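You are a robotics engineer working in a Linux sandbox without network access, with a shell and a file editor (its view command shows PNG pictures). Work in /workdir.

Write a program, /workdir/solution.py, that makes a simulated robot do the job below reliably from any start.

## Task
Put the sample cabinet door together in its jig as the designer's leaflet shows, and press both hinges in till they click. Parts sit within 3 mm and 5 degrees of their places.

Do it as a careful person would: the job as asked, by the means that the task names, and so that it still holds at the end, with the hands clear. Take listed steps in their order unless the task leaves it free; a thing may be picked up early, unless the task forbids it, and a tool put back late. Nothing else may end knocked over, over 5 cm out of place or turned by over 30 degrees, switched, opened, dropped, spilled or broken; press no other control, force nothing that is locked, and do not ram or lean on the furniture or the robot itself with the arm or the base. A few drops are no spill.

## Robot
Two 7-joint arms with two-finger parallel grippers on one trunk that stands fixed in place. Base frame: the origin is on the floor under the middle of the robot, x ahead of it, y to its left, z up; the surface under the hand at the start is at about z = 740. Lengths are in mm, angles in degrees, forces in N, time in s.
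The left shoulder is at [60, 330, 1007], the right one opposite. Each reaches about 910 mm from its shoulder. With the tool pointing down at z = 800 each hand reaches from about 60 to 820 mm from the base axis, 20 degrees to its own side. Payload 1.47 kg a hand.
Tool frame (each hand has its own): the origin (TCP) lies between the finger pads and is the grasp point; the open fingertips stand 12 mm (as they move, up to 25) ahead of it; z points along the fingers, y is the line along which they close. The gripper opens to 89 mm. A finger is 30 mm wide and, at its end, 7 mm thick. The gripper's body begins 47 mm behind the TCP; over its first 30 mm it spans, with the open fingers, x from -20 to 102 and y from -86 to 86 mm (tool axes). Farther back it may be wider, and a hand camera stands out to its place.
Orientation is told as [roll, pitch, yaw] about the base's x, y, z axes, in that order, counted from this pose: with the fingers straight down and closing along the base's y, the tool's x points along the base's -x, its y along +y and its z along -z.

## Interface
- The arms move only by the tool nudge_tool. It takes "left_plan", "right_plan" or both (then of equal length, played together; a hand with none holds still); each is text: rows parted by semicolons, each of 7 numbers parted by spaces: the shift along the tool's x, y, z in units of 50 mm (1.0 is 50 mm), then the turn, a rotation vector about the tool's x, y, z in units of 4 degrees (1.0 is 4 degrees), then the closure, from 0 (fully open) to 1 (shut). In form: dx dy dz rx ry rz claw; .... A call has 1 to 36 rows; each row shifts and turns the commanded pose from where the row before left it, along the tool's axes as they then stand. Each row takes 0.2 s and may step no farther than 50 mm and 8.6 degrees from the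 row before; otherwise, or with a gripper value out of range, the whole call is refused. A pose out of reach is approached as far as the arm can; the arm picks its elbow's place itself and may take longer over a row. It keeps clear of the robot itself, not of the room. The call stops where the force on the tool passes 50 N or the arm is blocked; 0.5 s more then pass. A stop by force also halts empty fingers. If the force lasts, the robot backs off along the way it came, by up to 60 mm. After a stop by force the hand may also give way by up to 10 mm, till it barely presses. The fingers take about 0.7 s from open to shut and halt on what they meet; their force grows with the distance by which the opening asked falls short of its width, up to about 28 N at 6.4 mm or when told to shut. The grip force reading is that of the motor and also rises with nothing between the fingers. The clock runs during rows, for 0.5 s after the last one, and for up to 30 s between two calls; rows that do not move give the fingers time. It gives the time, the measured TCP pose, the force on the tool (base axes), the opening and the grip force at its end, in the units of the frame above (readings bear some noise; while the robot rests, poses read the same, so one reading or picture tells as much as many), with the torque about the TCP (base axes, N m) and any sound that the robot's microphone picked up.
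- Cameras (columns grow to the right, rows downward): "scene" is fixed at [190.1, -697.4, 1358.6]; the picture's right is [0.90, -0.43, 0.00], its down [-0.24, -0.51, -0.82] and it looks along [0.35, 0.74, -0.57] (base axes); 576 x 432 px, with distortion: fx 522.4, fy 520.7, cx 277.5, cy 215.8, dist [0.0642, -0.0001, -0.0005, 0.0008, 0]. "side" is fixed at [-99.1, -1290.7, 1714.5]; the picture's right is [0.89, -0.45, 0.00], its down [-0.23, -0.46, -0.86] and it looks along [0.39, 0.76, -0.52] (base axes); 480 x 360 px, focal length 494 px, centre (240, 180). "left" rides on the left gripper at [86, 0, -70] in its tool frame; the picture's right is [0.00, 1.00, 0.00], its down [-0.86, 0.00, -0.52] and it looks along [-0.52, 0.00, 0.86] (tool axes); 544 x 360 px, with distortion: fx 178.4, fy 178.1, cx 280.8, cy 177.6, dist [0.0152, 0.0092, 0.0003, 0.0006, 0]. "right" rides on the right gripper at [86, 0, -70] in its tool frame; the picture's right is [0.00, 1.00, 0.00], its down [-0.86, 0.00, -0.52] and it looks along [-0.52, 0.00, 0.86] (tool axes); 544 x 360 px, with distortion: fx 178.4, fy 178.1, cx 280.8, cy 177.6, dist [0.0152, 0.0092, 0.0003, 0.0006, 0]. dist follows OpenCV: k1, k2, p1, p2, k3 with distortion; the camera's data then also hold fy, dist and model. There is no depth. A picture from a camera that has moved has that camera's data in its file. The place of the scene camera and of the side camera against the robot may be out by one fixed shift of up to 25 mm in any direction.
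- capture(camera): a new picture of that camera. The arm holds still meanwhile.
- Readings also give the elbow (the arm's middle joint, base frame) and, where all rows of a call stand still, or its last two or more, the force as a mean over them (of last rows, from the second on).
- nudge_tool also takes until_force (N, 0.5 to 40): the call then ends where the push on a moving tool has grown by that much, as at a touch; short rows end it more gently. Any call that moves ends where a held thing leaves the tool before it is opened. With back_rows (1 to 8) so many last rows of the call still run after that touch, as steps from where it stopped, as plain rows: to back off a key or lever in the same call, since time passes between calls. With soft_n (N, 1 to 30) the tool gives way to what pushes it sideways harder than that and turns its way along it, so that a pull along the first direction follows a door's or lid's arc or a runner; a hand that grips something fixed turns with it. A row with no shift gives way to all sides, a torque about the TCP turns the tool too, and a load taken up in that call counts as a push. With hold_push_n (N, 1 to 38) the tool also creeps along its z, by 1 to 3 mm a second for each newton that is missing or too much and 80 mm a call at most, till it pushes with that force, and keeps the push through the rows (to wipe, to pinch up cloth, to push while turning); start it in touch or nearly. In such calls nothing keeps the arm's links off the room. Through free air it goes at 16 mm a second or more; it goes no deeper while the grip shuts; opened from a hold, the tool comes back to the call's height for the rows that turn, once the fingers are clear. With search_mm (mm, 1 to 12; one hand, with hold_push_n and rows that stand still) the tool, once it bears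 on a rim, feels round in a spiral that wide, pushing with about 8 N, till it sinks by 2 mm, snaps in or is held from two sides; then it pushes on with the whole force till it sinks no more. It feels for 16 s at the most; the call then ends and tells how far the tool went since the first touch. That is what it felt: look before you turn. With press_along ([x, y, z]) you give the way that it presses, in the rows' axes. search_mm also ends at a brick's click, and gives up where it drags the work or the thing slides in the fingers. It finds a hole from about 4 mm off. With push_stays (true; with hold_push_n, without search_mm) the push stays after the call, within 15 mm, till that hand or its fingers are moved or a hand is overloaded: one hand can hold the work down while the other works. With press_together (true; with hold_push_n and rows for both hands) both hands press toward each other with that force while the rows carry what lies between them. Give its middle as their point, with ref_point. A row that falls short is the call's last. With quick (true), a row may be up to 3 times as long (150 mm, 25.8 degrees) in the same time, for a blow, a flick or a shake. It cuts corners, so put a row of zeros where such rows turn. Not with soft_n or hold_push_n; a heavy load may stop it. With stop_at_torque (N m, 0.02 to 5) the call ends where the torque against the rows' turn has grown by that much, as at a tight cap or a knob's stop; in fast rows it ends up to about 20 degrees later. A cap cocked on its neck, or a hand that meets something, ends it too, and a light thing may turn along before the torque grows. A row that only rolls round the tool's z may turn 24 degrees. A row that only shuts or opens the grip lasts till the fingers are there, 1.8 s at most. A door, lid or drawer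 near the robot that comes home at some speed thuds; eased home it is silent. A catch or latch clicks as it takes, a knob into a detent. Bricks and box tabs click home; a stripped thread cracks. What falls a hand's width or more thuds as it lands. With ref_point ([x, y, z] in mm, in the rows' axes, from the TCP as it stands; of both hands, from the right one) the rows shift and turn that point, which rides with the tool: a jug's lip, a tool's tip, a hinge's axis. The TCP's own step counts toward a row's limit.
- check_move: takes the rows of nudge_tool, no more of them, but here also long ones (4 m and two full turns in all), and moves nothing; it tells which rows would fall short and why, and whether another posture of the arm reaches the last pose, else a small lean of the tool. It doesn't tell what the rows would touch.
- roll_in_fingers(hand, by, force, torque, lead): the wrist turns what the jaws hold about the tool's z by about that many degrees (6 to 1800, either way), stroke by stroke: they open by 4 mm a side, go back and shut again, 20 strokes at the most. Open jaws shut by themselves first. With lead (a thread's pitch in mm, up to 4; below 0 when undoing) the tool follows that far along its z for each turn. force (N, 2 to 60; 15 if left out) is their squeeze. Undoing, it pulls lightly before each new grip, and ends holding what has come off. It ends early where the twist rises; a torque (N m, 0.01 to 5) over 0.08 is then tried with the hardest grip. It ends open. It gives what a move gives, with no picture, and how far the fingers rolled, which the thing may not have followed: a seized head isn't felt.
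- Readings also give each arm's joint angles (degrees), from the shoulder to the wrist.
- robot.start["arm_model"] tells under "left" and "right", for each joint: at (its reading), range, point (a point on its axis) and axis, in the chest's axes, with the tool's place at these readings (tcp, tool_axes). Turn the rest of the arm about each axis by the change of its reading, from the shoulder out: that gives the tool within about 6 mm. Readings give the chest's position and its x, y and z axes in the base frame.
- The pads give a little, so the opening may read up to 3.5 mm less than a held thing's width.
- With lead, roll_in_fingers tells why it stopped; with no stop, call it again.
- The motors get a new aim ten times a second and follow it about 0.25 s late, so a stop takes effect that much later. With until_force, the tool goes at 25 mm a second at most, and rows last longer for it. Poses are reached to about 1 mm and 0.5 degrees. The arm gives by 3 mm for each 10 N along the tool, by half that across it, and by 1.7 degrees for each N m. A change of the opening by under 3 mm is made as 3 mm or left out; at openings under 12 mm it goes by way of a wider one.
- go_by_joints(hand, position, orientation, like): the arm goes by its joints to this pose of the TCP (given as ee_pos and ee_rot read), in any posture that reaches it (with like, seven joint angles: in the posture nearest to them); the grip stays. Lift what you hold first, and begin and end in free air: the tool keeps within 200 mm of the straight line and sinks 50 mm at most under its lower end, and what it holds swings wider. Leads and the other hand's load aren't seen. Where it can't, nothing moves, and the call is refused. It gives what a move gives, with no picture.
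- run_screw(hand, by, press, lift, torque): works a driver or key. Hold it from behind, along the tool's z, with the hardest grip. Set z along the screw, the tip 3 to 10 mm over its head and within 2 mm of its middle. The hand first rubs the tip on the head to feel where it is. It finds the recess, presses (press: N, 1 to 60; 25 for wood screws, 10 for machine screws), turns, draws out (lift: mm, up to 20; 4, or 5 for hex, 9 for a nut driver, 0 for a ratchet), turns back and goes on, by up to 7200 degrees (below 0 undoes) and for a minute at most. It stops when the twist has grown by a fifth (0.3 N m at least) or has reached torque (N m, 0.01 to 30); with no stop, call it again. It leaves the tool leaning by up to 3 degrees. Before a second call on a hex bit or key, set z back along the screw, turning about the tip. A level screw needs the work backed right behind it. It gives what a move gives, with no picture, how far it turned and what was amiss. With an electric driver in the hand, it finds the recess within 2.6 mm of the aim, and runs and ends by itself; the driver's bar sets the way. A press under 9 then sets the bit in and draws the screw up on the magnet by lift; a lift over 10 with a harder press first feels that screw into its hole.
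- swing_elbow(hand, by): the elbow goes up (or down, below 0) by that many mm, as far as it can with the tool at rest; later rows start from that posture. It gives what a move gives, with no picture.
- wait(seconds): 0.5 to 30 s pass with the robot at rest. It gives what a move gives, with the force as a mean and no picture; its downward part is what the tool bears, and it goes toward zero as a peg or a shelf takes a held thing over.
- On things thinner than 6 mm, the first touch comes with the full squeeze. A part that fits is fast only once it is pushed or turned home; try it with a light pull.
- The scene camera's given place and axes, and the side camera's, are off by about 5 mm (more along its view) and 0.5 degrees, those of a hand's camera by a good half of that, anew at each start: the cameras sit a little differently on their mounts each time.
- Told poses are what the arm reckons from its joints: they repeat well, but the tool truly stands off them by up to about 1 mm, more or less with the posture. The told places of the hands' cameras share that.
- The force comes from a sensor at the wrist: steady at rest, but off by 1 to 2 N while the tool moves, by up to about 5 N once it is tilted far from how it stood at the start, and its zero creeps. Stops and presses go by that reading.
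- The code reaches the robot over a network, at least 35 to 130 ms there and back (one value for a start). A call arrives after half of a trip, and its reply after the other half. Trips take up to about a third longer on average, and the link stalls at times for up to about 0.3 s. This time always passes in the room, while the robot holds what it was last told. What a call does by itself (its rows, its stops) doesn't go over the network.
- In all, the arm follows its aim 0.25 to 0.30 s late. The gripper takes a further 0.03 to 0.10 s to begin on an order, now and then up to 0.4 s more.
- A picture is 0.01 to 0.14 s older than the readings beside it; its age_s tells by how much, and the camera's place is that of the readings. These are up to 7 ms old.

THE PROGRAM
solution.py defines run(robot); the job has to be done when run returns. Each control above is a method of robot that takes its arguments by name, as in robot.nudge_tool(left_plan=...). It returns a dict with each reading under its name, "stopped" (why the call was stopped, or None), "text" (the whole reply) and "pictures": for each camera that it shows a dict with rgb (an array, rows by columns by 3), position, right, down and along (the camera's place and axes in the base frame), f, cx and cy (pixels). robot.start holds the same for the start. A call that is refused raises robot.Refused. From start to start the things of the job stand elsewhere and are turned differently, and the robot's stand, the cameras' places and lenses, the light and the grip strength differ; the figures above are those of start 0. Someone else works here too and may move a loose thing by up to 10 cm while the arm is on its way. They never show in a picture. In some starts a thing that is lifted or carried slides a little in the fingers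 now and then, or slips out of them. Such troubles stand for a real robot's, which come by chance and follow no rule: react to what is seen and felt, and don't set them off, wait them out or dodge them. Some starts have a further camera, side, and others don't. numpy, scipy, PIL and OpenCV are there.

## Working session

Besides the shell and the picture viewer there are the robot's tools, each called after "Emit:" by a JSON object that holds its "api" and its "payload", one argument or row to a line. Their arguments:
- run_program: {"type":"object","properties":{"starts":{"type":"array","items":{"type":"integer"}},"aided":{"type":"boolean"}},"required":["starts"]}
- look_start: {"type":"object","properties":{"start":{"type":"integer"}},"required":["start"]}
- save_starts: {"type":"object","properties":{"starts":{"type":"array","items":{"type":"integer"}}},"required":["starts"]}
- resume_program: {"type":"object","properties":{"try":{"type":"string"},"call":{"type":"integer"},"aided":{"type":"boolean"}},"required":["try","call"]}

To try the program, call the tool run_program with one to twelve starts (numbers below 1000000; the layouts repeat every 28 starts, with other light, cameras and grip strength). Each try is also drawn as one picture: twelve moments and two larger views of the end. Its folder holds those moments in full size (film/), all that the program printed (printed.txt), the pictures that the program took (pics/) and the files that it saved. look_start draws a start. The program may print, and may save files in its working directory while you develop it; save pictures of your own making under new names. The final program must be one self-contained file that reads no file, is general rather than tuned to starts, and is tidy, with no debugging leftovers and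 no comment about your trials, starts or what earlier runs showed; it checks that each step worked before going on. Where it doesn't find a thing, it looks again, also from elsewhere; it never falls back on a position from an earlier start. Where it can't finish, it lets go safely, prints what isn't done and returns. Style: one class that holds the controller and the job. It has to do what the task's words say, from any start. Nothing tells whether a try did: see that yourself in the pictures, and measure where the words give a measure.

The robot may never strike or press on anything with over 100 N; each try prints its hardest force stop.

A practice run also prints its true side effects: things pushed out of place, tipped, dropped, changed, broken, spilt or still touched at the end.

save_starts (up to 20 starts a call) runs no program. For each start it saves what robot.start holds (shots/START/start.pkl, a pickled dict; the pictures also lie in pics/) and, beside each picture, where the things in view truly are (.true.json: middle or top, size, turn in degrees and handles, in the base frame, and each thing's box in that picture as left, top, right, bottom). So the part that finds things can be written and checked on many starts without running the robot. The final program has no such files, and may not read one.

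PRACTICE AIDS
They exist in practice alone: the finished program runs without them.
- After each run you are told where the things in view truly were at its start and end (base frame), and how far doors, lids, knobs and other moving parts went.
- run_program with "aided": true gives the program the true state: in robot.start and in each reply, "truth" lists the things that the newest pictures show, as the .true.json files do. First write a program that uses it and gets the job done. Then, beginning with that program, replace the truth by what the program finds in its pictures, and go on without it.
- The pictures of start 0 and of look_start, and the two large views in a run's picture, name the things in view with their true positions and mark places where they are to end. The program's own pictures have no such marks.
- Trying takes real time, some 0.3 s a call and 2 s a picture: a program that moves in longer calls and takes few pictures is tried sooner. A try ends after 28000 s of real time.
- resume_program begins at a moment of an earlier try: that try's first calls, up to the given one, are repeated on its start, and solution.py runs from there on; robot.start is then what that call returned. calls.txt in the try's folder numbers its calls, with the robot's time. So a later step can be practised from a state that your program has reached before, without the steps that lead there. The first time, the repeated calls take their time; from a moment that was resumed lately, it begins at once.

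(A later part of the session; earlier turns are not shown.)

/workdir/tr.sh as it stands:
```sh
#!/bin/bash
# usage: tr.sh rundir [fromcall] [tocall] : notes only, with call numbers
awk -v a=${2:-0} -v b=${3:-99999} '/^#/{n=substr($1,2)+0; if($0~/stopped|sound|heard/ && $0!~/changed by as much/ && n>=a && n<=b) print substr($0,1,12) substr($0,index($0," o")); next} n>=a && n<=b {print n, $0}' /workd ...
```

```bash
cd /workdir && cat src/p_job.py src/q_hands.py src/r_job.py
```

```text
    def take_stock(self, views):
        """Finds all the parts in the views; what was learnt of those that have not moved is kept."""
        known, self.views = self.parts, views
        gone = [part.seat.step for part in known if part.seat and part.shape.name in (RAIL.name, STILE.name)
                and not self.shows(part, views)]
        self.parts = [part for part in known if part.seat and part.seat.step < min(gone, default=99)]
        for seat in self.open_seats() if known else ():
            self.add_part(seat.shape, self.look_in_seat(seat, views), known)
        for shape in (STILE, SLAT, RAIL, HINGE):
            expected = [part.pose for part in known if part.shape is shape]
            for frame in find_parts(views, shape, self.missing(shape), self.jig, self.screens(),
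                                    expected or self.jig @ RACK_PLACES[:6 * (shape is SLAT)]):
                self.add_part(shape, frame, known)
        for part in self.parts:
            self.study(part, views)
        self.note("stock", [(part.shape.name, part.pose[:3, 3].round(), part.signs) for part in self.parts if not part.seat])

    def add_part(self, shape, frame, known):
        if frame is not None:
            signs = [part.signs for part in known if part.shape is shape
                     and np.all(np.less(apart(part.pose, frame), (5, 10)))]
            self.parts.append(SimpleNamespace(
                shape=shape, pose=lying_flat(frame, self.jig) if shape is HINGE else frame,
                views=nearest_views(self.views, frame[:3, 3], 3), signs=sum(signs[:1], np.zeros(2)),
                hand=None, grip=None, width=None, seat=None, pressed=False, handy=False))

    def missing(self, shape):
        return sum(seat.shape is shape for seat in SEATS) - sum(part.shape is shape for part in self.parts)

    def empty_seats(self):
        filled = {part.seat.name for part in self.parts if part.seat}
        return [seat for seat in SEATS if seat.name not in filled]

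    def open_seats(self):
        """The empty seats of the first step that is not finished."""
        empty = self.empty_seats()
        return [seat for seat in empty if seat.step == empty[0].step]

    def study(self, part, views):
        """Adds up what the views tell of the part's colour, its grooves or its screw."""
        screens = self.screens(without=part)
        if part.shape is SLAT:
            teal = usual(warmth(body_colour(views, SLAT, part.pose, screens))) < TEAL
            part.signs += (-1, 1)[int(teal)]
        elif part.shape is not STILE:
            signs = groove_signs if part.shape is RAIL else screw_signs
            part.signs += sum(signs(view, part.pose, screens) for view in views)

    def reading_of(self, part):
        """The part's kind, the turn that sets its frame the right way round, and how sure that is."""
        if part.shape is SLAT:
            return "teal" if part.signs[0] > 0 else "cream", np.eye(4), np.inf
        if part.shape is STILE:
            return "stile", np.eye(4), np.inf
        if part.shape is HINGE:
            return "hinge", turn(Y, 180 * (part.signs[0] > part.signs[1])), 0.6 * np.ptp(part.signs)
        rails = [part] + [other for other in self.loose(part) if other.shape is RAIL]
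        wanted = [seat.kind for seat in self.empty_seats() if seat.shape is RAIL]
        signs = [rail.signs for rail in rails] + [np.zeros(2)] * (len(wanted) - len(rails))
        grooves = np.array([(1, 1), (-1, 1), (1, -1)]) / 2
        scores = np.full(3, -np.inf)
        for kinds in itertools.product(range(3), repeat=len(signs)):
            if kinds.count(0) == wanted.count("middle"):
                scores[kinds[0]] = max(scores[kinds[0]], (grooves[list(kinds)] * signs).sum())
        best = scores.argmax()
        return "end" if best else "middle", turn(Z, 180 * (best == 2)), np.ptp(np.sort(scores)[1:])

    def examine(self, part):
        """Looks at a rail's sides or a hinge's ends till it is clear which is which."""
        for index in np.tile(np.argsort(np.abs(part.signs)), 2):
            if self.reading_of(part)[2] > CERTAIN:
                break
            side = 2 * index - 1
            if part.shape is RAIL:
                points, normal = [(x, side * 23, z) for x in (-5, 5) for z in (-30, 0, 30)], side * Y
            else:
                points, normal = [(x, y, side * 17) for x in (-3, 3) for y in (-3, 3)], side * Z
            view = self.look_from(apply(part.pose, points), part.pose[:3, :3] @ normal + 0.8 * Z)
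            if view is not None:
                frame, score = self.refit(part, part.views + [view], (1.5, 2))
                if score > LIKELY:
                    part.pose, part.views = frame, part.views + [view]
                    self.study(part, [view])
                self.note("examine", side, score, part.signs, view=view, part=part, frame=frame)

    # ---- handling

    def holding(self, hand, width):
        return width - 5 < self.opening(hand) < width + 2.5

    def held_pose(self, part):
        return self.tool(part.hand) @ part.grip

    def go_near(self, hand, target, joints):
        """Travels to the target in the posture that is nearest to these joints."""
        joints, arrived = solve_joints(self.arms[hand], target[None], joints[None])
        return arrived[0] and self.travel(hand, joints[0])

    def carry(self, part, frame, step=10.0, **options):
        """Moves the held part straight to this pose; tells if the call stopped."""
        return self.slide(part.hand, frame @ inverse(part.grip), step, **options)

    def pick(self, plan):
        """Takes hold of the part and lifts it; tells if that worked."""
        hand, part, grasp, views = plan.hand, plan.part, plan.grasp, []
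        if not (self.make_ready(hand, plan.opening)
                and self.go_near(hand, grasp @ shift(z=-APPROACH), plan.pick_joints)):
            return False
        for back in (APPROACH / 2, 0):
            views.append(self.snap(hand))
            frame, score = self.refit(part, views, (2, 2.5))
            yaw = np.degrees(part.pose[:3, :3] @ twist_between(part.pose, frame)[3:])[2]
            self.note("pick", back, score, frame[:3, 3] - part.pose[:3, 3], yaw, view=views[-1], part=part, frame=frame)
            grasp = pose(frame[:3, 3]) @ turn(Z, yaw) @ pose(-part.pose[:3, 3]) @ plan.grasp
            if score < 0.45 or self.slide(hand, grasp @ shift(z=-back), 4, until_force=6):
                return False
        self.set_opening(hand, 0)
        if not self.holding(hand, plan.width):
            self.set_opening(hand, plan.opening)
            return False
        part.hand, part.grip, part.width, self.held[hand] = hand, plan.grip, plan.width, part
        plan.grasp = self.aim(hand)
        return not self.slide(hand, shift(z=LIFT) @ plan.grasp, 5, until_force=12) and self.holding(hand, plan.width)

    def line_up(self, plan):
        """Brings the part over its goal and gives the goal as the camera sees it there, or None."""
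        hand, part, goal = plan.hand, plan.part, plan.goal
        frame, views = goal.frame, []
        if not self.go_near(hand, shift(z=goal.depth + HOVER) @ frame @ inverse(part.grip), plan.place_joints):
            return None
        for height in (HOVER / 3, 4):
            views.append(self.snap(hand))
            if not self.check_grip(part, views[-1]):
                return None
            if goal.seat is not None:
                jig = self.sight(goal.seat, views)
                if jig is None:
                    return None
                frame = jig @ inverse(self.jig) @ goal.frame
            gaps = box_gaps(frame @ inverse(part.grip) @ gripper_boxes(plan.width),
                            (goal.depth + height) * Z, self.obstacles())
            if (goal.seat and gaps.min() < 0.5) or self.carry(part, shift(z=goal.depth + height) @ frame, 4, until_force=6):
                return None
        return frame

    def feel_down(self, plan, frame):
        """Lowers the part by feel and gives the height by which it stays short of the frame.

        The hand gives way to side forces; where the part lands on a ledge, it tries beside that.
        """
        hand, part, goal = plan.hand, plan.part, plan.goal
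        mouth = goal.depth - (0 if goal.seat is None else goal.seat.lead)
        firm = 3.0 if part.shape is SLAT else 7.0
        rest, dodges = self.force(hand), DODGES[part.shape.name] if goal.seat else []
        give, dodge, height, left, stalls, tried = np.zeros(3), np.eye(4), mouth - 2, np.inf, 0, 0
        for _ in range(70):
            stopped = self.carry(part, pose(give + height * Z) @ frame @ dodge, 2, until_force=firm + 7)
            if not self.holding(hand, plan.width):
                return np.inf
            push, left = self.force(hand) - rest, (self.held_pose(part) - frame)[2, 3]
            self.note("feel", height, left, push, give[:2], stopped)
            if left < (3 if push[2] > 2.5 or stopped else 0.5 if goal.short else -3):
                break
            side = push * (1, 1, 0) * (np.abs(push) > 0.7)
            give = (give + (0.35 * side).clip(-0.8, 0.8)).clip(-4, 4)
            if push[2] < firm and not stopped:
                height = max(height - 25, 8) if 10.5 < height < mouth - 6 else height - 2.3
                stalls = 0
            elif side.any() and stalls < 2:
                stalls += 1
            elif tried < (len(dodges) if left > mouth - 6 else min(2, len(dodges))):
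                self.slide(hand, shift(z=2.5) @ self.tool(hand), 2)
                if left > mouth - 6:
                    self.check_grip(part, self.snap(hand), left > mouth + 2 or tried == len(dodges) - 3)
                (x, y, yaw), tried = dodges[tried], tried + 1
                height, dodge = (self.held_pose(part) - frame)[2, 3], shift(x, y) @ turn(Z, yaw)
                self.carry(part, pose(give + height * Z) @ frame @ dodge, 1, until_force=firm + 7)
                height, stalls = left - 2, 0
            else:
                break
        return left

    def let_go(self, part):
        hand, part.pose = part.hand, self.held_pose(part)
        self.set_opening(hand, max(self.opening(hand), part.width) + FINGER_PLAY)
        part.hand = self.held[hand] = None
        self.withdraw(hand)

    def set_down(self, part):
        """Lowers a part that is still in the fingers till it touches something, and lets go."""
        if self.holding(part.hand, part.width):
            self.slide(part.hand, shift(z=-400) @ self.aim(part.hand), 12, until_force=3)
        self.let_go(part)

    def put_back(self, plan):
        """Returns a part that is still in the fingers to where it was taken from, and lets go."""
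        hand, part = plan.hand, plan.part
        if self.holding(hand, part.width) and self.go_near(hand, shift(z=LIFT) @ plan.grasp, plan.pick_joints):
            self.slide(hand, shift(z=-5) @ plan.grasp, 2, until_force=3)
            self.let_go(part)
        else:
            self.set_down(part)

    def press(self, part, goal, force):
        """Pushes the part home with the shut fingers; gives how far above its place it stays."""
        rise = (part.pose - goal.home)[2, 3] + 14
        top = np.r_[part.pose[:2, 3], np.abs((goal.home @ part.shape.solids)[:, 2]).sum(1).max()]
        obstacles, tip = self.obstacles(without=part), fingertip(0)
        for hand in self.hands_for(top):
            outward = unit(np.cross(top - self.arms[hand].points[0], Z))
            choices = np.array(list(itertools.product((0, 5, 10), range(0, 360, 30))))
            tools = np.array([pose(top) @ turn(outward, lean) @ turn(Z, yaw) @ pose(rotation=TOOL_DOWN)
                              @ shift(z=-tip) for lean, yaw in choices])
            costs = (room_costs(tools, 0, (rise + HOVER) * Z, obstacles) + choices[:, 0] / 2
                     + self.reach_costs(hand, tools, (lambda low: shift(z=rise + HOVER) @ low,))[0])
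            if np.isfinite(costs).any() and self.make_ready(hand, 0):
                index = self.reach_any(hand, shift(z=rise + HOVER) @ tools, costs)
                if index is not None:
                    break
        else:
            return None
        self.slide(hand, shift(z=rise - 8) @ tools[index], 4, until_force=3)
        rest, height, self.clicked = self.force(hand), rise - 8, False
        for _ in range(60):
            push, left = (self.force(hand) - rest)[2], (self.tool(hand) - tools[index])[2, 3]
            self.note("press", height, left, self.force(hand) - rest)
            if push > force or left < -4 or self.clicked:
                break
            height -= 3
            if self.slide(hand, shift(z=height) @ tools[index], 1.5):
                break
        self.slide(hand, shift(z=rise + HOVER) @ tools[index], 5)
        return left

    # ---- the job

    def goals_for(self, part, seats):
        """Every way round in which the part could be let go in one of the seats."""
        kind, right_way, _ = self.reading_of(part)
        turns = [np.eye(4), turn(Z, 180)] if kind == "middle" else [np.eye(4)]
        shorts = SHORTS.get(part.shape.name, ((0, 0),))
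        return [make_goal(self.jig @ seat.frame @ about @ same @ right_way, cost, seat, short)
                for seat in seats if seat.kind == kind
                for about in turns for same in part.shape.symmetries for short, cost in shorts
                if short < seat.depth - seat.lead - 6]

    def started_in(self, part, goals):
        """The goal whose seat the part already stands in, the right way round, or None."""
        for goal in goals:
            offset, angle = part.pose[:3, 3] - goal.home[:3, 3], apart(goal.home, part.pose)[1]
            if (np.hypot(*offset[:2]) < 5 and -4 < offset[2] < goal.seat.depth - goal.seat.lead
                    and angle < (25 if part.shape is HINGE else 8)):
                return goal
        return None

    def move(self, plan):
        """Carries out the plan; tells if the part was let go at its goal."""
        part, goal = plan.part, plan.goal
        reading, left = self.reading_of(part)[:2], np.inf
        if self.pick(plan):
            frame = self.line_up(plan)
            kind, right_way, _ = self.reading_of(part)
            if frame is not None and kind == reading[0] and np.allclose(right_way, reading[1]):
                left = self.feel_down(plan, frame)
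        self.note("left", left)
        if left > (goal.depth - goal.seat.lead - 3 if goal.seat else 8):
            self.failed_grasps.append(plan.grasp)
            if part.hand:
                self.put_back(plan)
            return False
        self.let_go(part)
        part.pressed, view = False, self.snap(plan.hand)
        if goal.seat is None:
            part.views = [view]
            part.pose, score = self.refit(part, [view], (2, 3))
            self.note("staged", score, view=view, part=part, frame=part.pose)
            return score > 0.4
        if left < 3 and not goal.short:
            part.pose, part.seat = goal.home, goal.seat
            self.note("seated", self.refit(part, [view], (1, 0.7), (3, 2))[1], view=view, part=part, frame=part.pose)
            return self.shows(part, [view])
        return True

    def push_home(self, part, goal):
        left = self.press(part, goal, PUSHES[part.shape.name])
        self.note("pressed", left)
        part.pressed = True
        if left is None or abs(left) > 2.5 or (part.shape is HINGE and not self.clicked):
            return False
        part.pose, part.seat = goal.home, goal.seat
        return True

    def early_plan(self, seats):
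        """A move of a part that is within reach now but would hardly be so later, or None."""
        for part in self.loose():
            if part.handy:
                continue
            seat, then = self.foreseen(part)
            later = then.direct_plan(part, self.goals_for(part, [seat]))
            if later is None or later.cost > DEAR:
                self.examine(part)
                seat, then = self.foreseen(part)
                later = then.plan(part, self.goals_for(part, [seat]))
                now = (self.plan(part, self.goals_for(part, seats))
                       or self.staging_plan(part, self.goals_for(part, [seat]), then))
                self.note("early", part.shape.name, later and later.cost, now and now.cost)
                if now is not None and (later is None or now.cost < later.cost - 3):
                    return now
            part.handy = later is not None
        return None

    def next_plan(self, seats):
        """The easiest move toward filling the seats, or else one that makes room for that."""
        parts = [part for part in self.loose() if self.goals_for(part, seats)]
        plans = [self.direct_plan(part, self.goals_for(part, seats)) for part in parts]
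        for index in np.argsort([plan.cost if plan else np.inf for plan in plans]):
            self.examine(parts[index])
            plan = self.plan(parts[index], self.goals_for(parts[index], seats))
            if plan is not None:
                return plan
        return cheapest(self.clearing_plan(part, self.goals_for(part, seats)) for part in parts)

    def advance(self, seats):
        """One move toward filling the seats; tells if it went as planned."""
        for part in self.loose():
            goal = self.started_in(part, self.goals_for(part, seats))
            if goal and not part.pressed:
                return self.push_home(part, goal)
        plan = self.early_plan(seats) or self.next_plan(seats)
        self.note("plan", *([plan.hand, plan.part.shape.name, plan.goal.seat and plan.goal.seat.name, plan.cost, np.array(plan.detail), plan.goal.short, plan.width, inverse(plan.grip)[:3, 2:].T.ravel(), plan.part.signs] if plan else []))
        return plan is not None and self.move(plan)

    def look_again(self):
        """Looks the whole board over, and then the table round it if a part is still missing."""
        top = max([STILE_HEIGHT] + [seat.mouth[2] + seat.lead for seat in self.open_seats()])
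        unseen = np.array([box(30, 215, (0, top + 55)), UNSEEN[1]])
        views = self.survey(SURVEY, unseen)
        fits = [fit_pose(views, JIG, guess, NO_BOXES, ((10, 10, 0.5), (0.05, 0.05, 2)))
                for guess in (self.jig, find_board(views))]
        scores = [support(views, JIG, fit, NO_BOXES)[0] for fit in fits]
        jig = fits[int(scores[1] > scores[0] + 0.1)]
        for part in self.parts:
            part.pose = jig @ inverse(self.jig) @ part.pose
        self.note("jig moved", twist_between(self.jig, jig), np.array(scores))
        self.jig = jig
        self.take_stock(views)
        if len(self.parts) < len(SEATS):
            self.take_stock(views + self.survey(SEARCH, unseen))

    def attempt(self, step, *arguments):
        """Runs a step; where the robot refuses a call, the step has failed."""
        try:
            return step(*arguments)
        except self.robot.Refused:
            self.empty_hands()
            return False

    def empty_hands(self):
        for part in filter(None, list(self.held.values())):
            self.set_down(part)

    def build(self):
        """Fills the seats in the leaflet's order, for as long as there is hope."""
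        setbacks = 0
        for _ in range(MOST_MOVES):
            seats = self.open_seats()
            if not seats or setbacks == MOST_SETBACKS:
                break
            self.mark()
            if not self.attempt(self.advance, seats):
                setbacks += 1
                self.note("SETBACK", say=True)
                self.attempt(self.look_again)
            elif len(self.parts) < len(SEATS) and any(seat.step > seats[0].step for seat in self.open_seats()):
                self.attempt(self.look_again)

    def stand_back(self):
        self.empty_hands()
        if self.working is not None:
            self.park(self.working)

    def run(self):
        try:
            self.take_stock(self.find_jig())
            self.build()
        except Exception as error:
            self.note("ERROR", __import__("traceback").format_exc(), say=True)
            print(f"Stopped early: {error!r}")
        self.attempt(self.stand_back)
        undone = [seat.name for seat in self.empty_seats()]
        print("Not in place: " + ", ".join(undone) if undone else "The door is assembled.")


def run(robot):
    DoorAssembler(robot).run()
```

```bash
cd /workdir && cat dev/log.py dev/drop.py; cat t1.py t3.py t8.py truth.py; ls runs | tail -30
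```

```text
import pickle, time as _time, os as _os
class Tap:
    """dev: logs every call"""
    def __init__(s, robot):
        s.r=robot; s.start=robot.start; s.Refused=robot.Refused; s.n=0; s.f=open('trace.txt','w'); s.t0=_time.time(); s.true=None; s.seen=[]
    def __getattr__(s,name):
        def call(**kw):
            try: r=getattr(s.r,name)(**kw)
            except s.Refused as x:
                print(f'-- refused {name} {x}',file=s.f,flush=True); raise
            s.n+=1
            if name=='capture': s.true=r.get('truth'); s.seen.append(s.true or [])
            h=kw.get('hand') or kw.get('camera') or ('left' if 'left_plan' in kw else 'right')
            o={k:v for k,v in kw.items() if not k.endswith('_plan') and k not in('hand','camera','position','orientation','like')}
            if name=='capture': print(f'#{s.n} capture {h}',file=s.f,flush=True)
            else:
                extra=[l for l in r['text'].split('\n') if not l.startswith(('t:','left_','right_','chest','left joints','right joints','stops so far'))]
                print(f"#{s.n} t{r['t']:.0f}/{_time.time()-s.t0:.0f} {name[:5]} {h} {o or ''} p{r[h+'_ee_pos']} F{r[h+'_wrist_force']} M{r[h+'_moment']} o{r[h+'_opening']}",
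                      *( [np.round(r[h+'_joint angles']).astype(int), 'dq %.0f'%np.abs(np.array(kw['like'])-r[h+'_joint angles']).max()] if 'like' in kw else []),*[e[:230] for e in extra],file=s.f,flush=True)
            return r
        return call
def slim(v):
    d=dict(vars(v)); d['image']=np.clip(v.image,0,255).round().astype(np.uint8); return d
np.set_printoptions(suppress=True,precision=2,linewidth=170,legacy='1.25')

def _canvas(v,s=2):
    return cv2.resize(np.clip(v.image[...,::-1]*1.1,0,255).astype(np.uint8),None,fx=s,fy=s,interpolation=cv2.INTER_CUBIC)
def _note(self,*a,view=None,part=None,frame=None,shapes=(),say=False):
    t=' '.join(('%.2f'%x if isinstance(x,(float,np.floating)) else str(x)) for x in a)
    print('   >',t,file=self.robot.f,flush=True)
    if say and a[0] in ("ERROR",): print(t)
    if view is not None:
        im=_canvas(view)
        for sh,T in list(shapes)+([(part.shape,frame)] if part is not None else []):
            p,_=sh.outline(apply(inverse(T),view.camera[:3,3])); p=apply(T,p)
            for q in (project(view,p[visible(view,p,np.concatenate([self.screens(part),T@sh.screens]))])+.5)*2-.5:
                cv2.circle(im,(int(round(q[0])),int(round(q[1]))),1,(0,0,255),-1)
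        cv2.putText(im,t[:70],(5,20),0,.6,(0,255,255),2); cv2.imwrite('n%03d_%s.jpg'%(self.robot.n,a[0]),im)
        pickle.dump((slim(view),None if part is None else (part.shape.name,frame),self.screens(part)),open('n%03d_%s.pkl'%(self.robot.n,a[0]),'wb'))
DoorAssembler.note=_note
_SH={s.name:s for s in (RAIL,SLAT,STILE,HINGE)}
_IM={}
def _imfile(o):
    if id(o) not in _IM:
        f=_os.path.abspath('im%03d.npy'%len(_IM)); np.save(f,np.clip(o,0,255).round().astype(np.uint8)); _IM[id(o)]=(f,o)
    return _IM[id(o)][0]
class _P(pickle.Pickler):
    def persistent_id(s,o):
        if isinstance(o,np.ndarray) and o.shape[1:]==(544,3): return ('img',cv2.imencode('.png',np.clip(o,0,255).round().astype(np.uint8))[1].tobytes()) if 0 else ('imf',_imfile(o))
        for k,v in _SH.items():
            if o is v: return ('shape',k)
        for i,v in enumerate(SEATS):
            if o is v: return ('seat',i)
class _U(pickle.Unpickler):
    def persistent_load(s,p): return np.load(p[1]).astype(np.float32) if p[0]=='imf' else _SH[p[1]] if p[0]=='shape' else SEATS[p[1]]
def checkpoint(A,tag='',extra=None):
    d={k:v for k,v in vars(A).items() if k not in('robot','reading','views')}
    if getattr(A.robot,'vid',None) is not A.views:
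        A.robot.vid=A.views; A.robot.vfile=_os.path.abspath('views%03d.pkl'%A.robot.n)
        pickle.dump([slim(v) for v in A.views],open(A.robot.vfile,'wb'))
    d['views']=A.robot.vfile
    with open('ck%03d.pkl'%A.robot.n,'wb') as f: _P(f).dump((d,extra,{k:v for k,v in A.reading.items() if k not in('pictures','truth')}))
    print('== checkpoint',A.robot.n,tag,file=A.robot.f,flush=True)
def restore(robot,path):
    d,extra,reading=_U(open(path,'rb')).load()
    A=DoorAssembler.__new__(DoorAssembler); vars(A).update(d)
    if robot is None: robot=SimpleNamespace(start=reading,Refused=KeyError)
    A.robot=Tap(robot); A.reading=robot.start; A.robot.n=int(path[-7:-4])
    A.views=[SimpleNamespace(**{'paint':None,**v,'image':v['image'].astype(np.float32)}) for v in pickle.load(open(A.views,'rb'))]
    A.robot.vid=A.views; A.robot.vfile=d['views']
    return A,extra
def _truth(self,part,frame):
    T=[t for t in (self.robot.true or []) if part.shape.name in t['name'].replace('hinge stile','stile' if part.shape is HINGE else 'hinge stile')]
    if not T: return ''
    t=min(T,key=lambda t:np.linalg.norm(t['centre']-frame[:3,3])); ext=np.abs((frame@part.shape.solids)[:,2,:3]).sum(1)+(frame@part.shape.solids)[:,2,3]
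    return 'T%s tilt %s/%.0f'%(np.round(t['centre']-frame[:3,3],1),t.get('tilt'),np.degrees(np.arccos(min(1,abs(frame[2,2])))))
DoorAssembler.truth=_truth
DoorAssembler.mark=lambda self: checkpoint(self,[q.name for q in self.open_seats()])
def run(robot):
    DoorAssembler(Tap(robot)).run()
_stock=DoorAssembler.take_stock
def _ts(self,views):
    true={}
    for T in self.robot.seen:
        for t in T:
            if any(k in t['name'] for k in ('slat','rail','hinge')): true[t['name'],tuple(np.round(np.divide(t['centre'],3)))]=t
    self.robot.seen=self.robot.seen[-30:]
    pickle.dump(list(true.values()),open('true%03d.pkl'%self.robot.n,'wb'))
    old=self.views; self.views=views; checkpoint(self,'stock'); _os.rename('ck%03d.pkl'%self.robot.n,'st%03d.pkl'%self.robot.n); self.views=old
    t0=_time.time(); _stock(self,views)
    if true:
        for p in self.parts:
            d=min(np.linalg.norm(t['centre']-p.pose[:3,3]) for t in true.values())
            if d>3.5: self.note('FALSE',p.shape.name,p.pose[:3,3].round(),d,say=True)
    self.note('stocked',len(self.parts),'%.0fs'%(_time.time()-t0),say=len(self.parts)<12)
DoorAssembler.take_stock=_ts
_survey=DoorAssembler.survey
def _sv(self,places,unseen):
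    if places is SURVEY: self.robot.seen=[]
    return _survey(self,places,unseen)
DoorAssembler.survey=_sv

# dev: lets parts fall on the way, to exercise the recovery
import random as _r
DROP_P=0.4; DROP_MAX=4
_pick,_swing,_lineup=DoorAssembler.pick,DoorAssembler.swing,DoorAssembler.line_up
def _drop(self,hand):
    self.dropin=None; self.drops=getattr(self,'drops',0)+1; part=self.held[hand]
    self.note('INJECT drop',part.shape.name,apply(inverse(self.jig),self.held_pose(part)[:3,3]).round(),say=True)
    self.set_opening(hand,min(88,part.width+14)); self.nudge(hand,np.zeros((3,6))); self.set_opening(hand,0)
def _lu(self,plan):
    rr=_r.Random(int(self.robot.n*7+abs(self.jig[0,3])*1000)); self.dropin=None
    if rr.random()<DROP_P and getattr(self,'drops',0)<DROP_MAX:
        if rr.random()<0.3: _drop(self,plan.hand); return None
        self.dropin=rr.uniform(0.05,0.95)*np.abs(plan.place_joints-self.joints(plan.hand)).max()
    out=_lineup(self,plan); self.dropin=None
    return out
def _sw(self,hand,goal,splits=3):
    if self.held[hand] and getattr(self,'dropin',None) is not None and splits==3:
        q=self.joints(hand); d=np.abs(goal-q).max()
        if d>self.dropin:
            _swing(self,hand,q+(goal-q)*self.dropin/d,2); _drop(self,hand); return False
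        self.dropin-=d
    return _swing(self,hand,goal,splits)
DoorAssembler.line_up=_lu; DoorAssembler.swing=_sw
exec(open('dv.py').read())
import sys
for s in map(int,sys.argv[1:]):
    V,J,C=balanced(s); t0=time.time()
    L=find_leaflet(V,J); print(s,end='')
    so=np.concatenate([J@np.concatenate([JIG.solids,RACKS,ROOM[:2]]),L@LEAFLET.solids]); P=[]
    for shape,n,name,exp in ((STILE,1,'hinge stile',()),(SLAT,6,'slat',J@RACK_PLACES),(RAIL,3,'rail',()),(HINGE,2,'barrel',())):
        R=find_parts(V,shape,n,J,so,exp); T=[t for t in things(s) if name in t['name']]
        so=np.concatenate([so]+[r@shape.solids for r in R])
        if len(R)<n: print(' MISSING',name,end='')
        P+=[(shape,r,min(T,key=lambda t:np.linalg.norm(r[:3,3]-t['centre']))) for r in R]
    pickle.dump((L,[(p[0].name,p[1],p[2]['name']) for p in P]),open(f'v/parts{s}.pkl','wb'))
    for shape,r,t in P:
        o=so[np.linalg.norm(so[:,:3,3]-r[:3,3],axis=1)>0.01]; d=np.linalg.norm(r[:3,3]-t['centre'])
        if shape is RAIL: print(' |',t['name'][0],sum(groove_signs(v,r,o) for v in V).round(1),end='')
        if shape is HINGE: print(' | H %.2f/%.1f'%(likelihood(views_for(HINGE,V),shape,r,o),d),'%.2f'%r[2,2],sum(screw_signs(v,r,o) for v in V).round(1),end='')
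        elif d>2.2: print(' | FAR',t['name'],d.round(1),end='')
    print()
import time; t0=time.time()
exec(open('dv.py').read())
import sys,copy
SH={'rail':RAIL,'slat':SLAT,'hinge':HINGE,'hinge stile':STILE}
def setup(s):
    A=DoorAssembler(Fake(s)); A.jig=J=balanced(s)[1]; L,P=pickle.load(open(f'v/parts{s}.pkl','rb')); A.leaflet=L@LEAFLET.solids
    A.note=lambda *a,**k:None
    A.views=[]
    A.parts=[SimpleNamespace(shape=SH[n],pose=lying_flat(r,J) if n=='hinge' else r,hand=None,name=t,seat=None,pressed=False,signs=np.zeros(2),views=[],handy=False) for n,r,t in P]
    A.reading=dict(A.reading)
    for h in HANDS:
        sg=A.arms[h].sign; T=shift(300,-300*sg,1080)@turn(Z,-90*sg)@pose(rotation=TOOL_DOWN)
        q,c=A.postures(h,[T],A.obstacles()); A.reading[h+'_joint angles']=q[0]; A.reading[h+'_ee_pos']=T[:3,3]; A.reading[h+'_ee_rot']=[0,0,-90*sg]
    return A
def pickcost(A,part):
    out=[]
    for skews in SKEWS:
        best=np.inf
        for hand in HANDS:
            for grips in GRIPS[part.shape.name]:
                picks=A.pick_options(hand,part,part.pose,grips,skews)
                wanted=np.isfinite([p.costs for p in picks]).any(0)
                c=A.add_reach(hand,picks,wanted,(lambda t:t@shift(z=-APPROACH),lambda t:shift(z=LIFT)@t))[0]+grips.costs
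                best=min(best,c.min())
        out.append(best)
        if best<6: break
    return min(out)
def ghost(A,seats): return [SimpleNamespace(shape=q.shape,pose=A.jig@q.frame,hand=None,seat=q) for q in seats]
if __name__=='__main__':
  for s in map(int,sys.argv[1:]):
    A=setup(s); R=[]; P=A.parts
    for p in P:
        if p.shape is SLAT: continue
        A.parts=P; now=pickcost(A,p)
        A.parts=[q for q in P if q is p or q.shape is not RAIL]; bare=pickcost(A,p)
        step=min(q.step for q in SEATS if q.shape is p.shape)
        A.parts=ghost(A,[q for q in SEATS if q.step<max(step,1)])+[q for q in P if q is p or min(z.step for z in SEATS if z.shape is q.shape)>=max(step,1)]
        later=pickcost(A,p)
        if max(now,later)>7: R.append('%s%s %.0f/%.0f/%.0f'%(p.shape.name[-5:],apply(inverse(A.jig),p.pose[:3,3]).round().astype(int),now,bare,later))
    print(s,len(P),*R,sep=' | ',flush=True)
exec(open('dv.py').read())
import sys
SH={'rail':RAIL,'slat':SLAT,'hinge':HINGE,'hinge stile':STILE}
for s in map(int,sys.argv[1:]):
    V,J,C=balanced(s); L,P=pickle.load(open(f'v/parts{s}.pkl','rb'))
    base=np.concatenate([J@ROOM[:2],J@JIG.solids,J@RACKS,shift(x=10)@L@LEAFLET.solids]); out=[]
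    for i,(n,r,t) in enumerate(P):
        if n=='hinge' or (n=='slat' and i%3): continue
        sol=np.concatenate([base]+[q@SH[m].solids for k,(m,q,_) in enumerate(P) if k!=i])
        t0=time.time(); G=line_guesses(V,SH[n],J,sol)
        hit=[k for k,g in enumerate(G) if same_place(SH[n],g,r,12,13)]
        out.append('%s %s/%d %d %.1fs'%(n[:5],hit[:1],len(G),len(picture_lines(V,J,sol).eyes),time.time()-t0))
    print(s,*out,sep=' | ',flush=True)
import json,glob
def things(s):
    th={}
    for f in glob.glob(f'/workdir/shots/{s}/pics/*.true.json'):
        for t in json.load(open(f))['things']:
            th[(t['name'],tuple(t['centre']))]=t
    return [th[k] for k in sorted(th)]
010_start26
010_start27
011_start0
012_start0
013_start0
014_start0
015_start0
016_start0
017_start0
018_start0
019_start0
020_start0
020_start1
020_start4
020_start5
021_start0
022_start12
022_start19
022_start21
022_start22
022_start3
022_start4
023_start30
023_start33
023_start34
023_start35
023_start36
023_start37
023_start38
023_start39
```

View /workdir/start0/pics/000_scene.png

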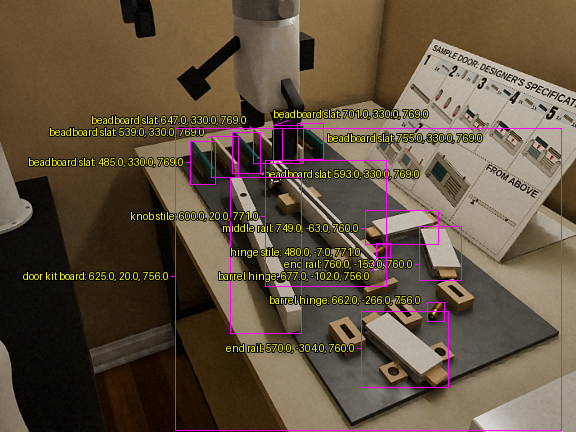

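```bash
cd /workdir && for s in 34 39; do echo "== $s"; W=170 ./tr.sh 023_start$s | grep -E "plan|SETBACK|INJECT|stock|FALSE|left |in seat|jig moved|stopped|early|pressed" | head -24; done; ls runs/023_start34 | tr '\n' ' ' | cut -c1-900
```

```text
== 34
30 == checkpoint 30 stock
30 stock [('hinge stile', ([445., 20., 772.]), ([0., 0.])), ('slat', ([435., 329., 768.]), ([1., 1.])), ('slat', ([489., 329., 768.]), ([-1., -1.])), ('slat', ([543., 330
30 stocked 12 12s
30 == checkpoint 30 ['the middle rail', 'the left end rail', 'the right end rail']
40 early hinge 7.59 7.51
45 plan right rail the left end rail 2.27 [1.51 0. 0.76] 0 22.00 [-0. -0.98 -0.17 -0. 20.58 4.35] [0. 10.97]
71 left 0.33
74 plan right rail the middle rail 2.84 [2.03 0. 0.81] 0 45.00 [0.98 0. 0.17 -17.66 0. -4.07] [0.95 0.27]
103 left -0.23
106 plan right rail the right end rail 3.48 [2.23 0.02 1.22] 0 45.00 [0.98 -0. -0.17 -17.66 -0. 21.9 ] [-1.32 1.56]
136 left -0.31
139 plan left slat the teal slat of row 1 4.92 [3.88 0. 1.04] 0 8.00 [0. 0.34 -0.94 0. 27.99 26.97] [1. 1.]
#153 t234/31 o0.0 stopped in row 12 (left hand): the held thing left the tool; the commanded pose is now the measured one
153 left inf
155 SETBACK
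195 jig moved [-0.03 0.04 -0.11 -0. -0. 0. ] [0.81 0.81]
195 == checkpoint 195 stock
195 in seat the teal slat of row 1 0.00
195 in seat the cream slat of row 1 0.00
195 stock [('hinge stile', ([445., 19., 772.]), ([0., 0.])), ('slat', ([435., 330., 768.]), ([2., 2.])), ('slat', ([489., 329., 768.]), ([-2., -2.])), ('slat', ([544., 33
195 stocked 12 2s
195 early hinge 7.59 7.50
195 plan left slat the teal slat of row 1 4.93 [3.88 0. 1.04] 0 8.00 [0. 0.34 -0.94 0. 27.99 26.97] [2. 2.]
223 left -0.59
== 39
31 == checkpoint 31 stock
31 stock [('hinge stile', ([504., -9., 771.]), ([0., 0.])), ('slat', ([485., 280., 768.]), ([1., 1.])), ('slat', ([539., 279., 768.]), ([-1., -1.])), ('slat', ([594., 280
31 stocked 12 55s
31 == checkpoint 31 ['the middle rail', 'the left end rail', 'the right end rail']
44 plan right rail the left end rail 2.53 [1.79 0.16 0.58] 0 45.00 [1. 0. 0. -14.42 0. -17.83] [-0.37 3.95]
47 left inf
47 SETBACK
78 jig moved [-0.05 -0.07 -0.03 0. -0. 0. ] [0.83 0.83]
78 == checkpoint 78 stock
78 in seat the middle rail 0.00
78 in seat the left end rail 0.23
78 in seat the right end rail 0.19
78 stock [('hinge stile', ([504., -9., 772.]), ([0., 0.])), ('slat', ([485., 280., 768.]), ([2., 2.])), ('slat', ([539., 279., 769.]), ([-2., -2.])), ('slat', ([594., 279
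78 stocked 12 2s
78 == checkpoint 78 ['the middle rail', 'the left end rail', 'the right end rail']
83 early rail 8.95 2.62
83 plan right rail the left end rail 2.62 [2.03 0. 0.59] 0 45.00 [0.98 -0. -0.17 -17.66 -0. 4.07] [1.42 -1.29]
110 left 0.18
124 plan right rail the middle rail 2.83 [1.63 0.43 0.77] 0 45.00 [0.98 -0. -0.17 -14.06 -0. 4.07] [0. 6.82]
140 left inf
149 SETBACK
182 jig moved [-0.01 0.1 -0.15 -0. 0. -0. ] [0.82 0.82]
182 == checkpoint 182 stock
182 in seat the middle rail 0.00
calls.txt ck030.pkl ck074.pkl ck106.pkl ck139.pkl ck195.pkl ck226.pkl ck278.pkl ck332.pkl ck364.pkl ck393.pkl ck444.pkl ck497.pkl ck548.pkl ck601.pkl ck650.pkl ck697.pkl ck746.pkl ck800.pkl ck852.pkl ck907.pkl film film.png im000.npy im001.npy im002.npy im003.npy im004.npy im005.npy im006.npy im007.npy im008.npy im009.npy im010.npy im011.npy im012.npy im013.npy im014.npy im015.npy im016.npy im017.npy im018.npy im019.npy im020.npy im021.npy im022.npy im023.npy im024.npy im025.npy im026.npy im027.npy im028.npy im029.npy im030.npy im031.npy im032.npy im033.npy im034.npy im035.npy im036.npy im037.npy im038.npy im039.npy im040.npy im041.npy im042.npy im043.npy im044.npy im045.npy im046.npy im047.npy im048.npy im049.npy im050.npy im051.npy im052.npy im053.npy im054.npy im055.npy im056.npy im057.npy im058.npy im059.npy im060.npy im061.npy im062.npy im063.npy im064.npy im065.npy im066.npy im067.
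```

```bash
cd /workdir && for s in 39; do echo "== $s"; W=200 ./tr.sh 023_start$s 31 155 | grep -v feel ; done; sed -n '/^#44 /,/^#48 /p' runs/023_start39/trace.txt | cut -c1-250
```

```text
== 39
31 == checkpoint 31 stock
31 stock [('hinge stile', ([504., -9., 771.]), ([0., 0.])), ('slat', ([485., 280., 768.]), ([1., 1.])), ('slat', ([539., 279., 768.]), ([-1., -1.])), ('slat', ([594., 280., 768.]), ([1., 1.])), ('slat
31 stocked 12 55s
31 == checkpoint 31 ['the middle rail', 'the left end rail', 'the right end rail']
34 examine 1 0.91 [-0.4 1.95]
37 examine -1 0.75 [-0.74 1.95]
40 examine 1 0.67 [-0.74 3.95]
44 examine -1 0.58 [-0.37 3.95]
44 plan right rail the left end rail 2.53 [1.79 0.16 0.58] 0 45.00 [1. 0. 0. -14.42 0. -17.83] [-0.37 3.95]
47 pick 40.00 0.08 [-2.36 1.12 0.16] 0.36
47 left inf
47 SETBACK
78 jig moved [-0.05 -0.07 -0.03 0. -0. 0. ] [0.83 0.83]
78 == checkpoint 78 stock
78 in seat the middle rail 0.00
78 in seat the left end rail 0.23
78 in seat the right end rail 0.19
78 stock [('hinge stile', ([504., -9., 772.]), ([0., 0.])), ('slat', ([485., 280., 768.]), ([2., 2.])), ('slat', ([539., 279., 769.]), ([-2., -2.])), ('slat', ([594., 279., 768.]), ([2., 2.])), ('slat
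78 stocked 12 2s
78 == checkpoint 78 ['the middle rail', 'the left end rail', 'the right end rail']
83 examine -1 0.90 [1.42 -1.29]
83 early rail 8.95 2.62
83 plan right rail the left end rail 2.62 [2.03 0. 0.59] 0 45.00 [0.98 -0. -0.17 -17.66 -0. 4.07] [1.42 -1.29]
88 pick 40.00 0.93 [-0.4 -0.17 -0.85] 0.11
90 pick 0 0.95 [-0.05 -0.28 -0.73] 0.13
99 grip1 0.91 [0.38 0.1 -0.38 -0.02 0.37 -0.04] T[0.5 -0.2 0.1] tilt 180/0
99 sight 0.98 163 [-0.49 -0.48 -0.17] 0.03
101 grip1 0.88 [-0.05 0.01 -0.02 -0.02 0.08 -0.03] T[0.2 -0. 0.5] tilt 180/0
101 sight 0.97 302 [-0.39 -0.5 -0.4 ] -0.00
110 left 0.18
113 seated 0.76
113 == checkpoint 113 ['the middle rail', 'the right end rail']
118 examine -1 0.92 [0. 2.82]
121 examine 1 0.92 [0. 4.82]
124 examine 1 0.93 [0. 6.82]
124 plan right rail the middle rail 2.83 [1.63 0.43 0.77] 0 45.00 [0.98 -0. -0.17 -14.06 -0. 4.07] [0. 6.82]
127 pick 40.00 0.96 [0.42 -0.58 -0.49] -0.02
129 pick 0 0.96 [0.52 -0.74 -0.42] 0.01
137 grip1 0.94 [0.54 -0.04 -0.55 0.03 -0.04 0. ] T[0.1 -0.1 1.1] tilt 0/0
137 sight 0.98 220 [-0.71 -0.45 -0.48] 0.10
139 grip1 0.91 [-0.19 0. 0.02 0.01 0.21 0.01] T[0.1 0.6 0.9] tilt 0/0
139 sight 0.96 420 [-0.61 -0.45 -0.43] 0.09
140 left inf
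149 SETBACK
#44 capture right
   > examine -1 0.58 [-0.37  3.95]
   > plan right rail the left end rail 2.53 [1.79 0.16 0.58] 0 45.00 [  1.     0.     0.   -14.42   0.   -17.83] [-0.37  3.95]
#45 t90/156 nudge right  p[736.7, -166.3, 816.7] F[0.1, -0.3, -0.1] M[0.06, 0.01, -0.02] o56.9
#46 t93/158 go_by right  p[721.8, -141.6, 854.3] F[0.0, -0.2, -0.1] M[0.03, 0.0, -0.02] o56.9 [ 17  52  -2  58   1  70 132] dq 1
#47 capture right
   > pick 40.00 0.08 [-2.36  1.12  0.16] 0.36
   > left inf
   > SETBACK
#48 t95/160 nudge right  p[722.2, -141.4, 894.8] F[0.1, -0.1, -0.3] M[0.02, 0.02, -0.02] o56.9
```

```bash
cd /workdir && for s in 30 33 34 35 36 37 38 39; do echo "== $s"; W=150 ./tr.sh 023_start$s | grep -E "SETBACK|INJECT|left the tool|FALSE|stocked" | awk '{printf "%s; ", $0}' | sed 's/stopped in row.*left the tool[^;]*;/SLIP/' | cut -c1-1100; echo; done
```

```text
== 30
31 stocked 11 68s; 55 INJECT drop rail [48. 141. 188.]; 60 SETBACK; 97 stocked 11 17s; 127 stocked 11 28s; 171 INJECT drop rail [129. -222. 203.]; 176 SETBACK; 213 stocked 12 6s; #235 t434/55 o0.0 [38 40 0 80 -64 53 63] dq 4 heard: thud stopped (left hand): the held thing left the tool; the commanded pose is now the measured on; 237 SETBACK; 272 stocked 12 5s; 318 INJECT drop rail [55. -132. 138.]; 323 SETBACK; 360 stocked 12 2s; 443 INJECT drop slat [82. 117. 176.]; 448 SETBACK; 494 FALSE slat [691. 79. 769.] 6.84; 494 stocked 12 3s; 

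== 33
30 stocked 12 49s; 45 INJECT drop rail [128. -147. 143.]; 50 SETBACK; 81 stocked 12 2s; 160 INJECT drop rail [-185. -203. 69.]; 165 SETBACK; 197 stocked 12 3s; 338 SETBACK; 379 stocked 11 24s; 423 stocked 12 29s; 445 SETBACK; 476 FALSE slat [773. 137. 772.] 205.05; 476 stocked 12 32s; 509 SETBACK; 541 FALSE slat [773. 136. 773.] 98.60; 541 stocked 12 31s; 551 SETBACK; 581 FALSE slat [773. 136. 773.] 98.76; 581 stocked 12 8s; 591 SETBACK; 621 FALSE slat [773. 136. 773.] 98.59; 621 stocked 12 24s; 631 SETBACK; 662 FALSE slat [792. 30. 753.] 158.06; 662 stocked 12 9s; 672 SETBACK; 702 FALSE slat [786. -44. 760.] 211.46; 702 stocked 11 17s; 738 FALSE slat [785. -40. 760.] 208.10; 738 stocked 12 69s; 749 SETBACK; 779 FALSE slat [778. 112. 765.] 106.22; 779 stocked 12 20s; 800 SETBACK; 831 FALSE slat [778. 112. 766.] 105.87; 831 stocked 12 7s; 849 SETBACK; 882 FALSE slat [779. 124. 767.] 104.58; 882 stocked 12 42s; 899 SETBACK; 929 FALSE slat [784. -36. 762.] 204.07; 929 stocked 12 18s; 945 SETBACK; 975 FALSE slat [789. -25. 755.] 197.67; 975 stocked 12 21s; 

== 34
30 stocked 12 12s; #153 t234/31 o0.0 SLIP the commanded pose is now the measured on; 459 SETBACK; 497 FALSE slat [769. 106. 793.] 204.12; 497 stocked 12 25s; 505 SETBACK; 548 FALSE slat [769. 106. 793.] 203.96; 548 stocked 12 1s; 558 SETBACK; 601 FALSE slat [769. 106. 793.] 204.23; 601 stocked 12 2s; 607 SETBACK; 650 FALSE slat [770. 107. 793.] 205.16; 650 stocked 12 1s; 656 SETBACK; 697 FALSE slat [770. 107. 792.] 205.10; 697 stocked 12 2s; 704 SETBACK; 746 FALSE slat [770. 107. 792.] 205.65; 746 stocked 12 1s; 757 SETBACK; 800 FALSE slat [770. 107. 791.] 205.78; 800 stocked 12 1s; 811 SETBACK; 852 FALSE slat [771. 107. 791.] 206.06; 852 stocked 12 1s; 863 SETBACK; 907 FALSE slat [771. 107. 791.] 206.17; 907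 stocked 12 1s; 913 SETBACK; 953 FALSE slat [771. 108. 790.] 206.43; 953 stocked 12 1s; 

== 35
31 FALSE slat [787. 61. 751.] 159.15; 31 stocked 12 35s; 92 INJECT drop rail [12. -52. 138.]; 97 SETBACK; 131 FALSE slat [787. 61. 752.] 158.68; 131 stocked 12 6s; 201 SETBACK; 232 FALSE slat [786. 61. 752.] 156.04; 232 stocked 12 1s; 253 SETBACK; 284 FALSE slat [785. 61. 753.] 214.76; 284 stocked 12 1s; 284 SETBACK; 314 FALSE slat [785. 61. 753.] 214.78; 314 stocked 12 3s; 322 SETBACK; 354 FALSE slat [786. 61. 753.] 215.30; 354 stocked 12 1s; 354 SETBACK; 384 FALSE slat [785. 62. 753.] 215.24; 384 stocked 12 0s; 384 SETBACK; 414 FALSE slat [785. 61. 753.] 215.10; 414 stocked 12 1s; 414 SETBACK; 444 stocked 12 4s; 457 SETBACK; 488 stocked 12 0s; 488 SETBACK; 518 stocked 12 1s; 518 SETBACK; 548 stocked 12 2s; 557 SETBACK; 588 stocked 12 1s; 588 SETBACK; 618 stocked 12 1s; 626 SETBACK; 657 stocked 12 1s; 

== 36
31 stocked 12 86s; 45 INJECT drop rail [3. -235. 143.]; 50 SETBACK; 80 stocked 12 6s; 93 INJECT drop rail [37. -182. 127.]; 98 SETBACK; 131 FALSE rail [631. -164. 775.] 3.52; 131 stocked 12 16s; 145 INJECT drop rail [63. -91. 99.]; 150 SETBACK; 180 stocked 12 14s; 199 INJECT drop rail [-91. -344. 97.]; 204 SETBACK; 234 stocked 12 25s; 310 SETBACK; 343 stocked 12 9s; 352 SETBACK; 385 stocked 12 21s; 394 SETBACK; 429 stocked 12 17s; 436 SETBACK; 469 stocked 12 14s; 480 SETBACK; 515 stocked 12 39s; 655 SETBACK; 698 FALSE slat [614. -18. 800.] 99.41; 698 FALSE slat [700. 381. 774.] 5.36; 698 stocked 12 7s; 707 SETBACK; 750 FALSE slat [614. -18. 801.] 98.66; 750 stocked 12 16s; 759 SETBACK; 801 FALSE slat [615. -18. 800.] 99.09; 801 stocked 12 13s; 812 SETBACK; 854 FALSE slat [614. -18. 800.] 99.19; 854 stocked 12 4s; 863 SETBACK; 905 stocked 12 16s; 

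== 37
29 stocked 12 9s; 182 INJECT drop slat [68. 40. 171.]; 187 SETBACK; 229 stocked 12 2s; 272 INJECT drop slat [-21. 309. 79.]; 277 SETBACK; 315 stocked 12 2s; 385 INJECT drop slat [-10. 303. 108.]; 390 SETBACK; 431 FALSE slat [737. -128. 767.] 188.28; 431 stocked 12 29s; 440 SETBACK; 484 FALSE slat [737. -128. 767.] 188.12; 484 stocked 12 3s; 497 SETBACK; 538 FALSE slat [737. -127. 767.] 187.92; 538 stocked 12 2s; 549 SETBACK; 589 FALSE slat [737. -127. 767.] 188.02; 589 stocked 12 2s; 602 SETBACK; 644 FALSE slat [737. -127. 767.] 187.57; 644 stocked 12 1s; 655 SETBACK; 696 FALSE slat [737. -126. 767.] 187.27; 696 stocked 12 3s; 707 SETBACK; 750 FALSE slat [737. -126. 766.] 187.03; 750 stocked 12 1s; 763 SETBACK; 805 FALSE slat [737. -125. 767.] 186.26; 805 stocked 12 1s; 818 SETBACK; 859 FALSE slat [737. -125. 767.] 186.51; 859 stocked 12 1s; 868 SETBACK; 912 FALSE slat [736. -125. 767.] 185.85; 912 stocked 12 1s; 922 SETBACK; 962 FALSE slat [736. -124. 767.] 185.56; 962 stocked 12 1s; 975 SETBACK; 1018 FALSE slat [737. -136. 767.] 194.24; 1018 stocked 12 7s; 

== 38
29 stocked 12 37s; 180 INJECT drop slat [59. 19. 180.]; 185 SETBACK; 226 stocked 12 8s; 314 SETBACK; 354 stocked 12 7s; 365 INJECT drop slat [-63. -62. 174.]; 370 SETBACK; 409 stocked 12 2s; 518 SETBACK; 558 FALSE slat [493. 281. 766.] 3.60; 558 FALSE slat [745. -110. 765.] 175.18; 558 stocked 12 25s; 571 SETBACK; 613 FALSE slat [494. 281. 765.] 3.98; 613 FALSE slat [745. -110. 765.] 175.48; 613 FALSE hinge [330. -147. 756.] 5.21; 613 stocked 12 2s; 622 SETBACK; 662 FALSE slat [745. -109. 766.] 175.19; 662 FALSE hinge [330. -148. 756.] 5.23; 662 stocked 12 7s; 732 SETBACK; 771 FALSE slat [494. 282. 765.] 4.22; 771 FALSE slat [745. -109. 765.] 175.54; 771 stocked 12 3s; #858 t1310/1 o0.0 [33 12 2 91 13 52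 124] dq 3 heard: thud stopped (left hand): the held thing left the tool; the commanded pose is now the measured on; 860 SETBACK; 901 FALSE slat [746. -109. 764.] 127.19; 901 stocked 12 22s; 910 SETBACK; 950 FALSE slat [745. -109. 765.] 126.70; 950 stocked 12 1s; 963 SETBACK; 1004 FALSE slat [750. -48. 755.] 126.83; 1004 stocked 12 9s; #1016 t1634/ o0.0 [62 27 -4 102 -100 67 -119] dq 

== 39
31 stocked 12 55s; 47 SETBACK; 78 stocked 12 2s; 149 SETBACK; 182 stocked 12 1s; 224 INJECT drop rail [130. -272. 90.]; 229 SETBACK; 261 stocked 12 4s; 308 INJECT drop slat [-9. 256. 227.]; 313 SETBACK; 354 FALSE slat [827. -97. 770.] 235.36; 354 stocked 12 11s; 365 INJECT drop slat [-114. 299. 96.]; 370 SETBACK; 412 FALSE slat [614. 59. 805.] 97.73; 412 FALSE slat [859. 58. 757.] 244.98; 412 FALSE slat [835. -23. 761.] 235.79; 412 stocked 12 12s; 421 SETBACK; 464 FALSE slat [835. -24. 761.] 236.11; 464 FALSE slat [828. -153. 767.] 231.23; 464 stocked 12 15s; 473 INJECT drop slat [2. 90. 279.]; 478 SETBACK; 518 FALSE slat [517. 282. 758.] 4.23; 518 FALSE slat [834. -190. 759.] 202.06; 518 stocked 12 24s; #560 t1036/1 o20.2 SLIP the commanded pose is now the measured one; 562 SETBACK; 605 FALSE slat [836. -92. 760.] 226.79; 605 FALSE slat [518. 278. 767.] 6.52; 605 stocked 12 19s; 630 SETBACK; 673 FALSE slat [615. 59. 802.] 98.74; 673 FALSE slat [539. 279. 765.] 3.64; 673 FALSE slat [515. 281. 758.] 4.36; 673 stocked 12 13s; 691 SETBACK; 734 FALSE slat [835. -3. 761.] 238.06; 734 stoc
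```

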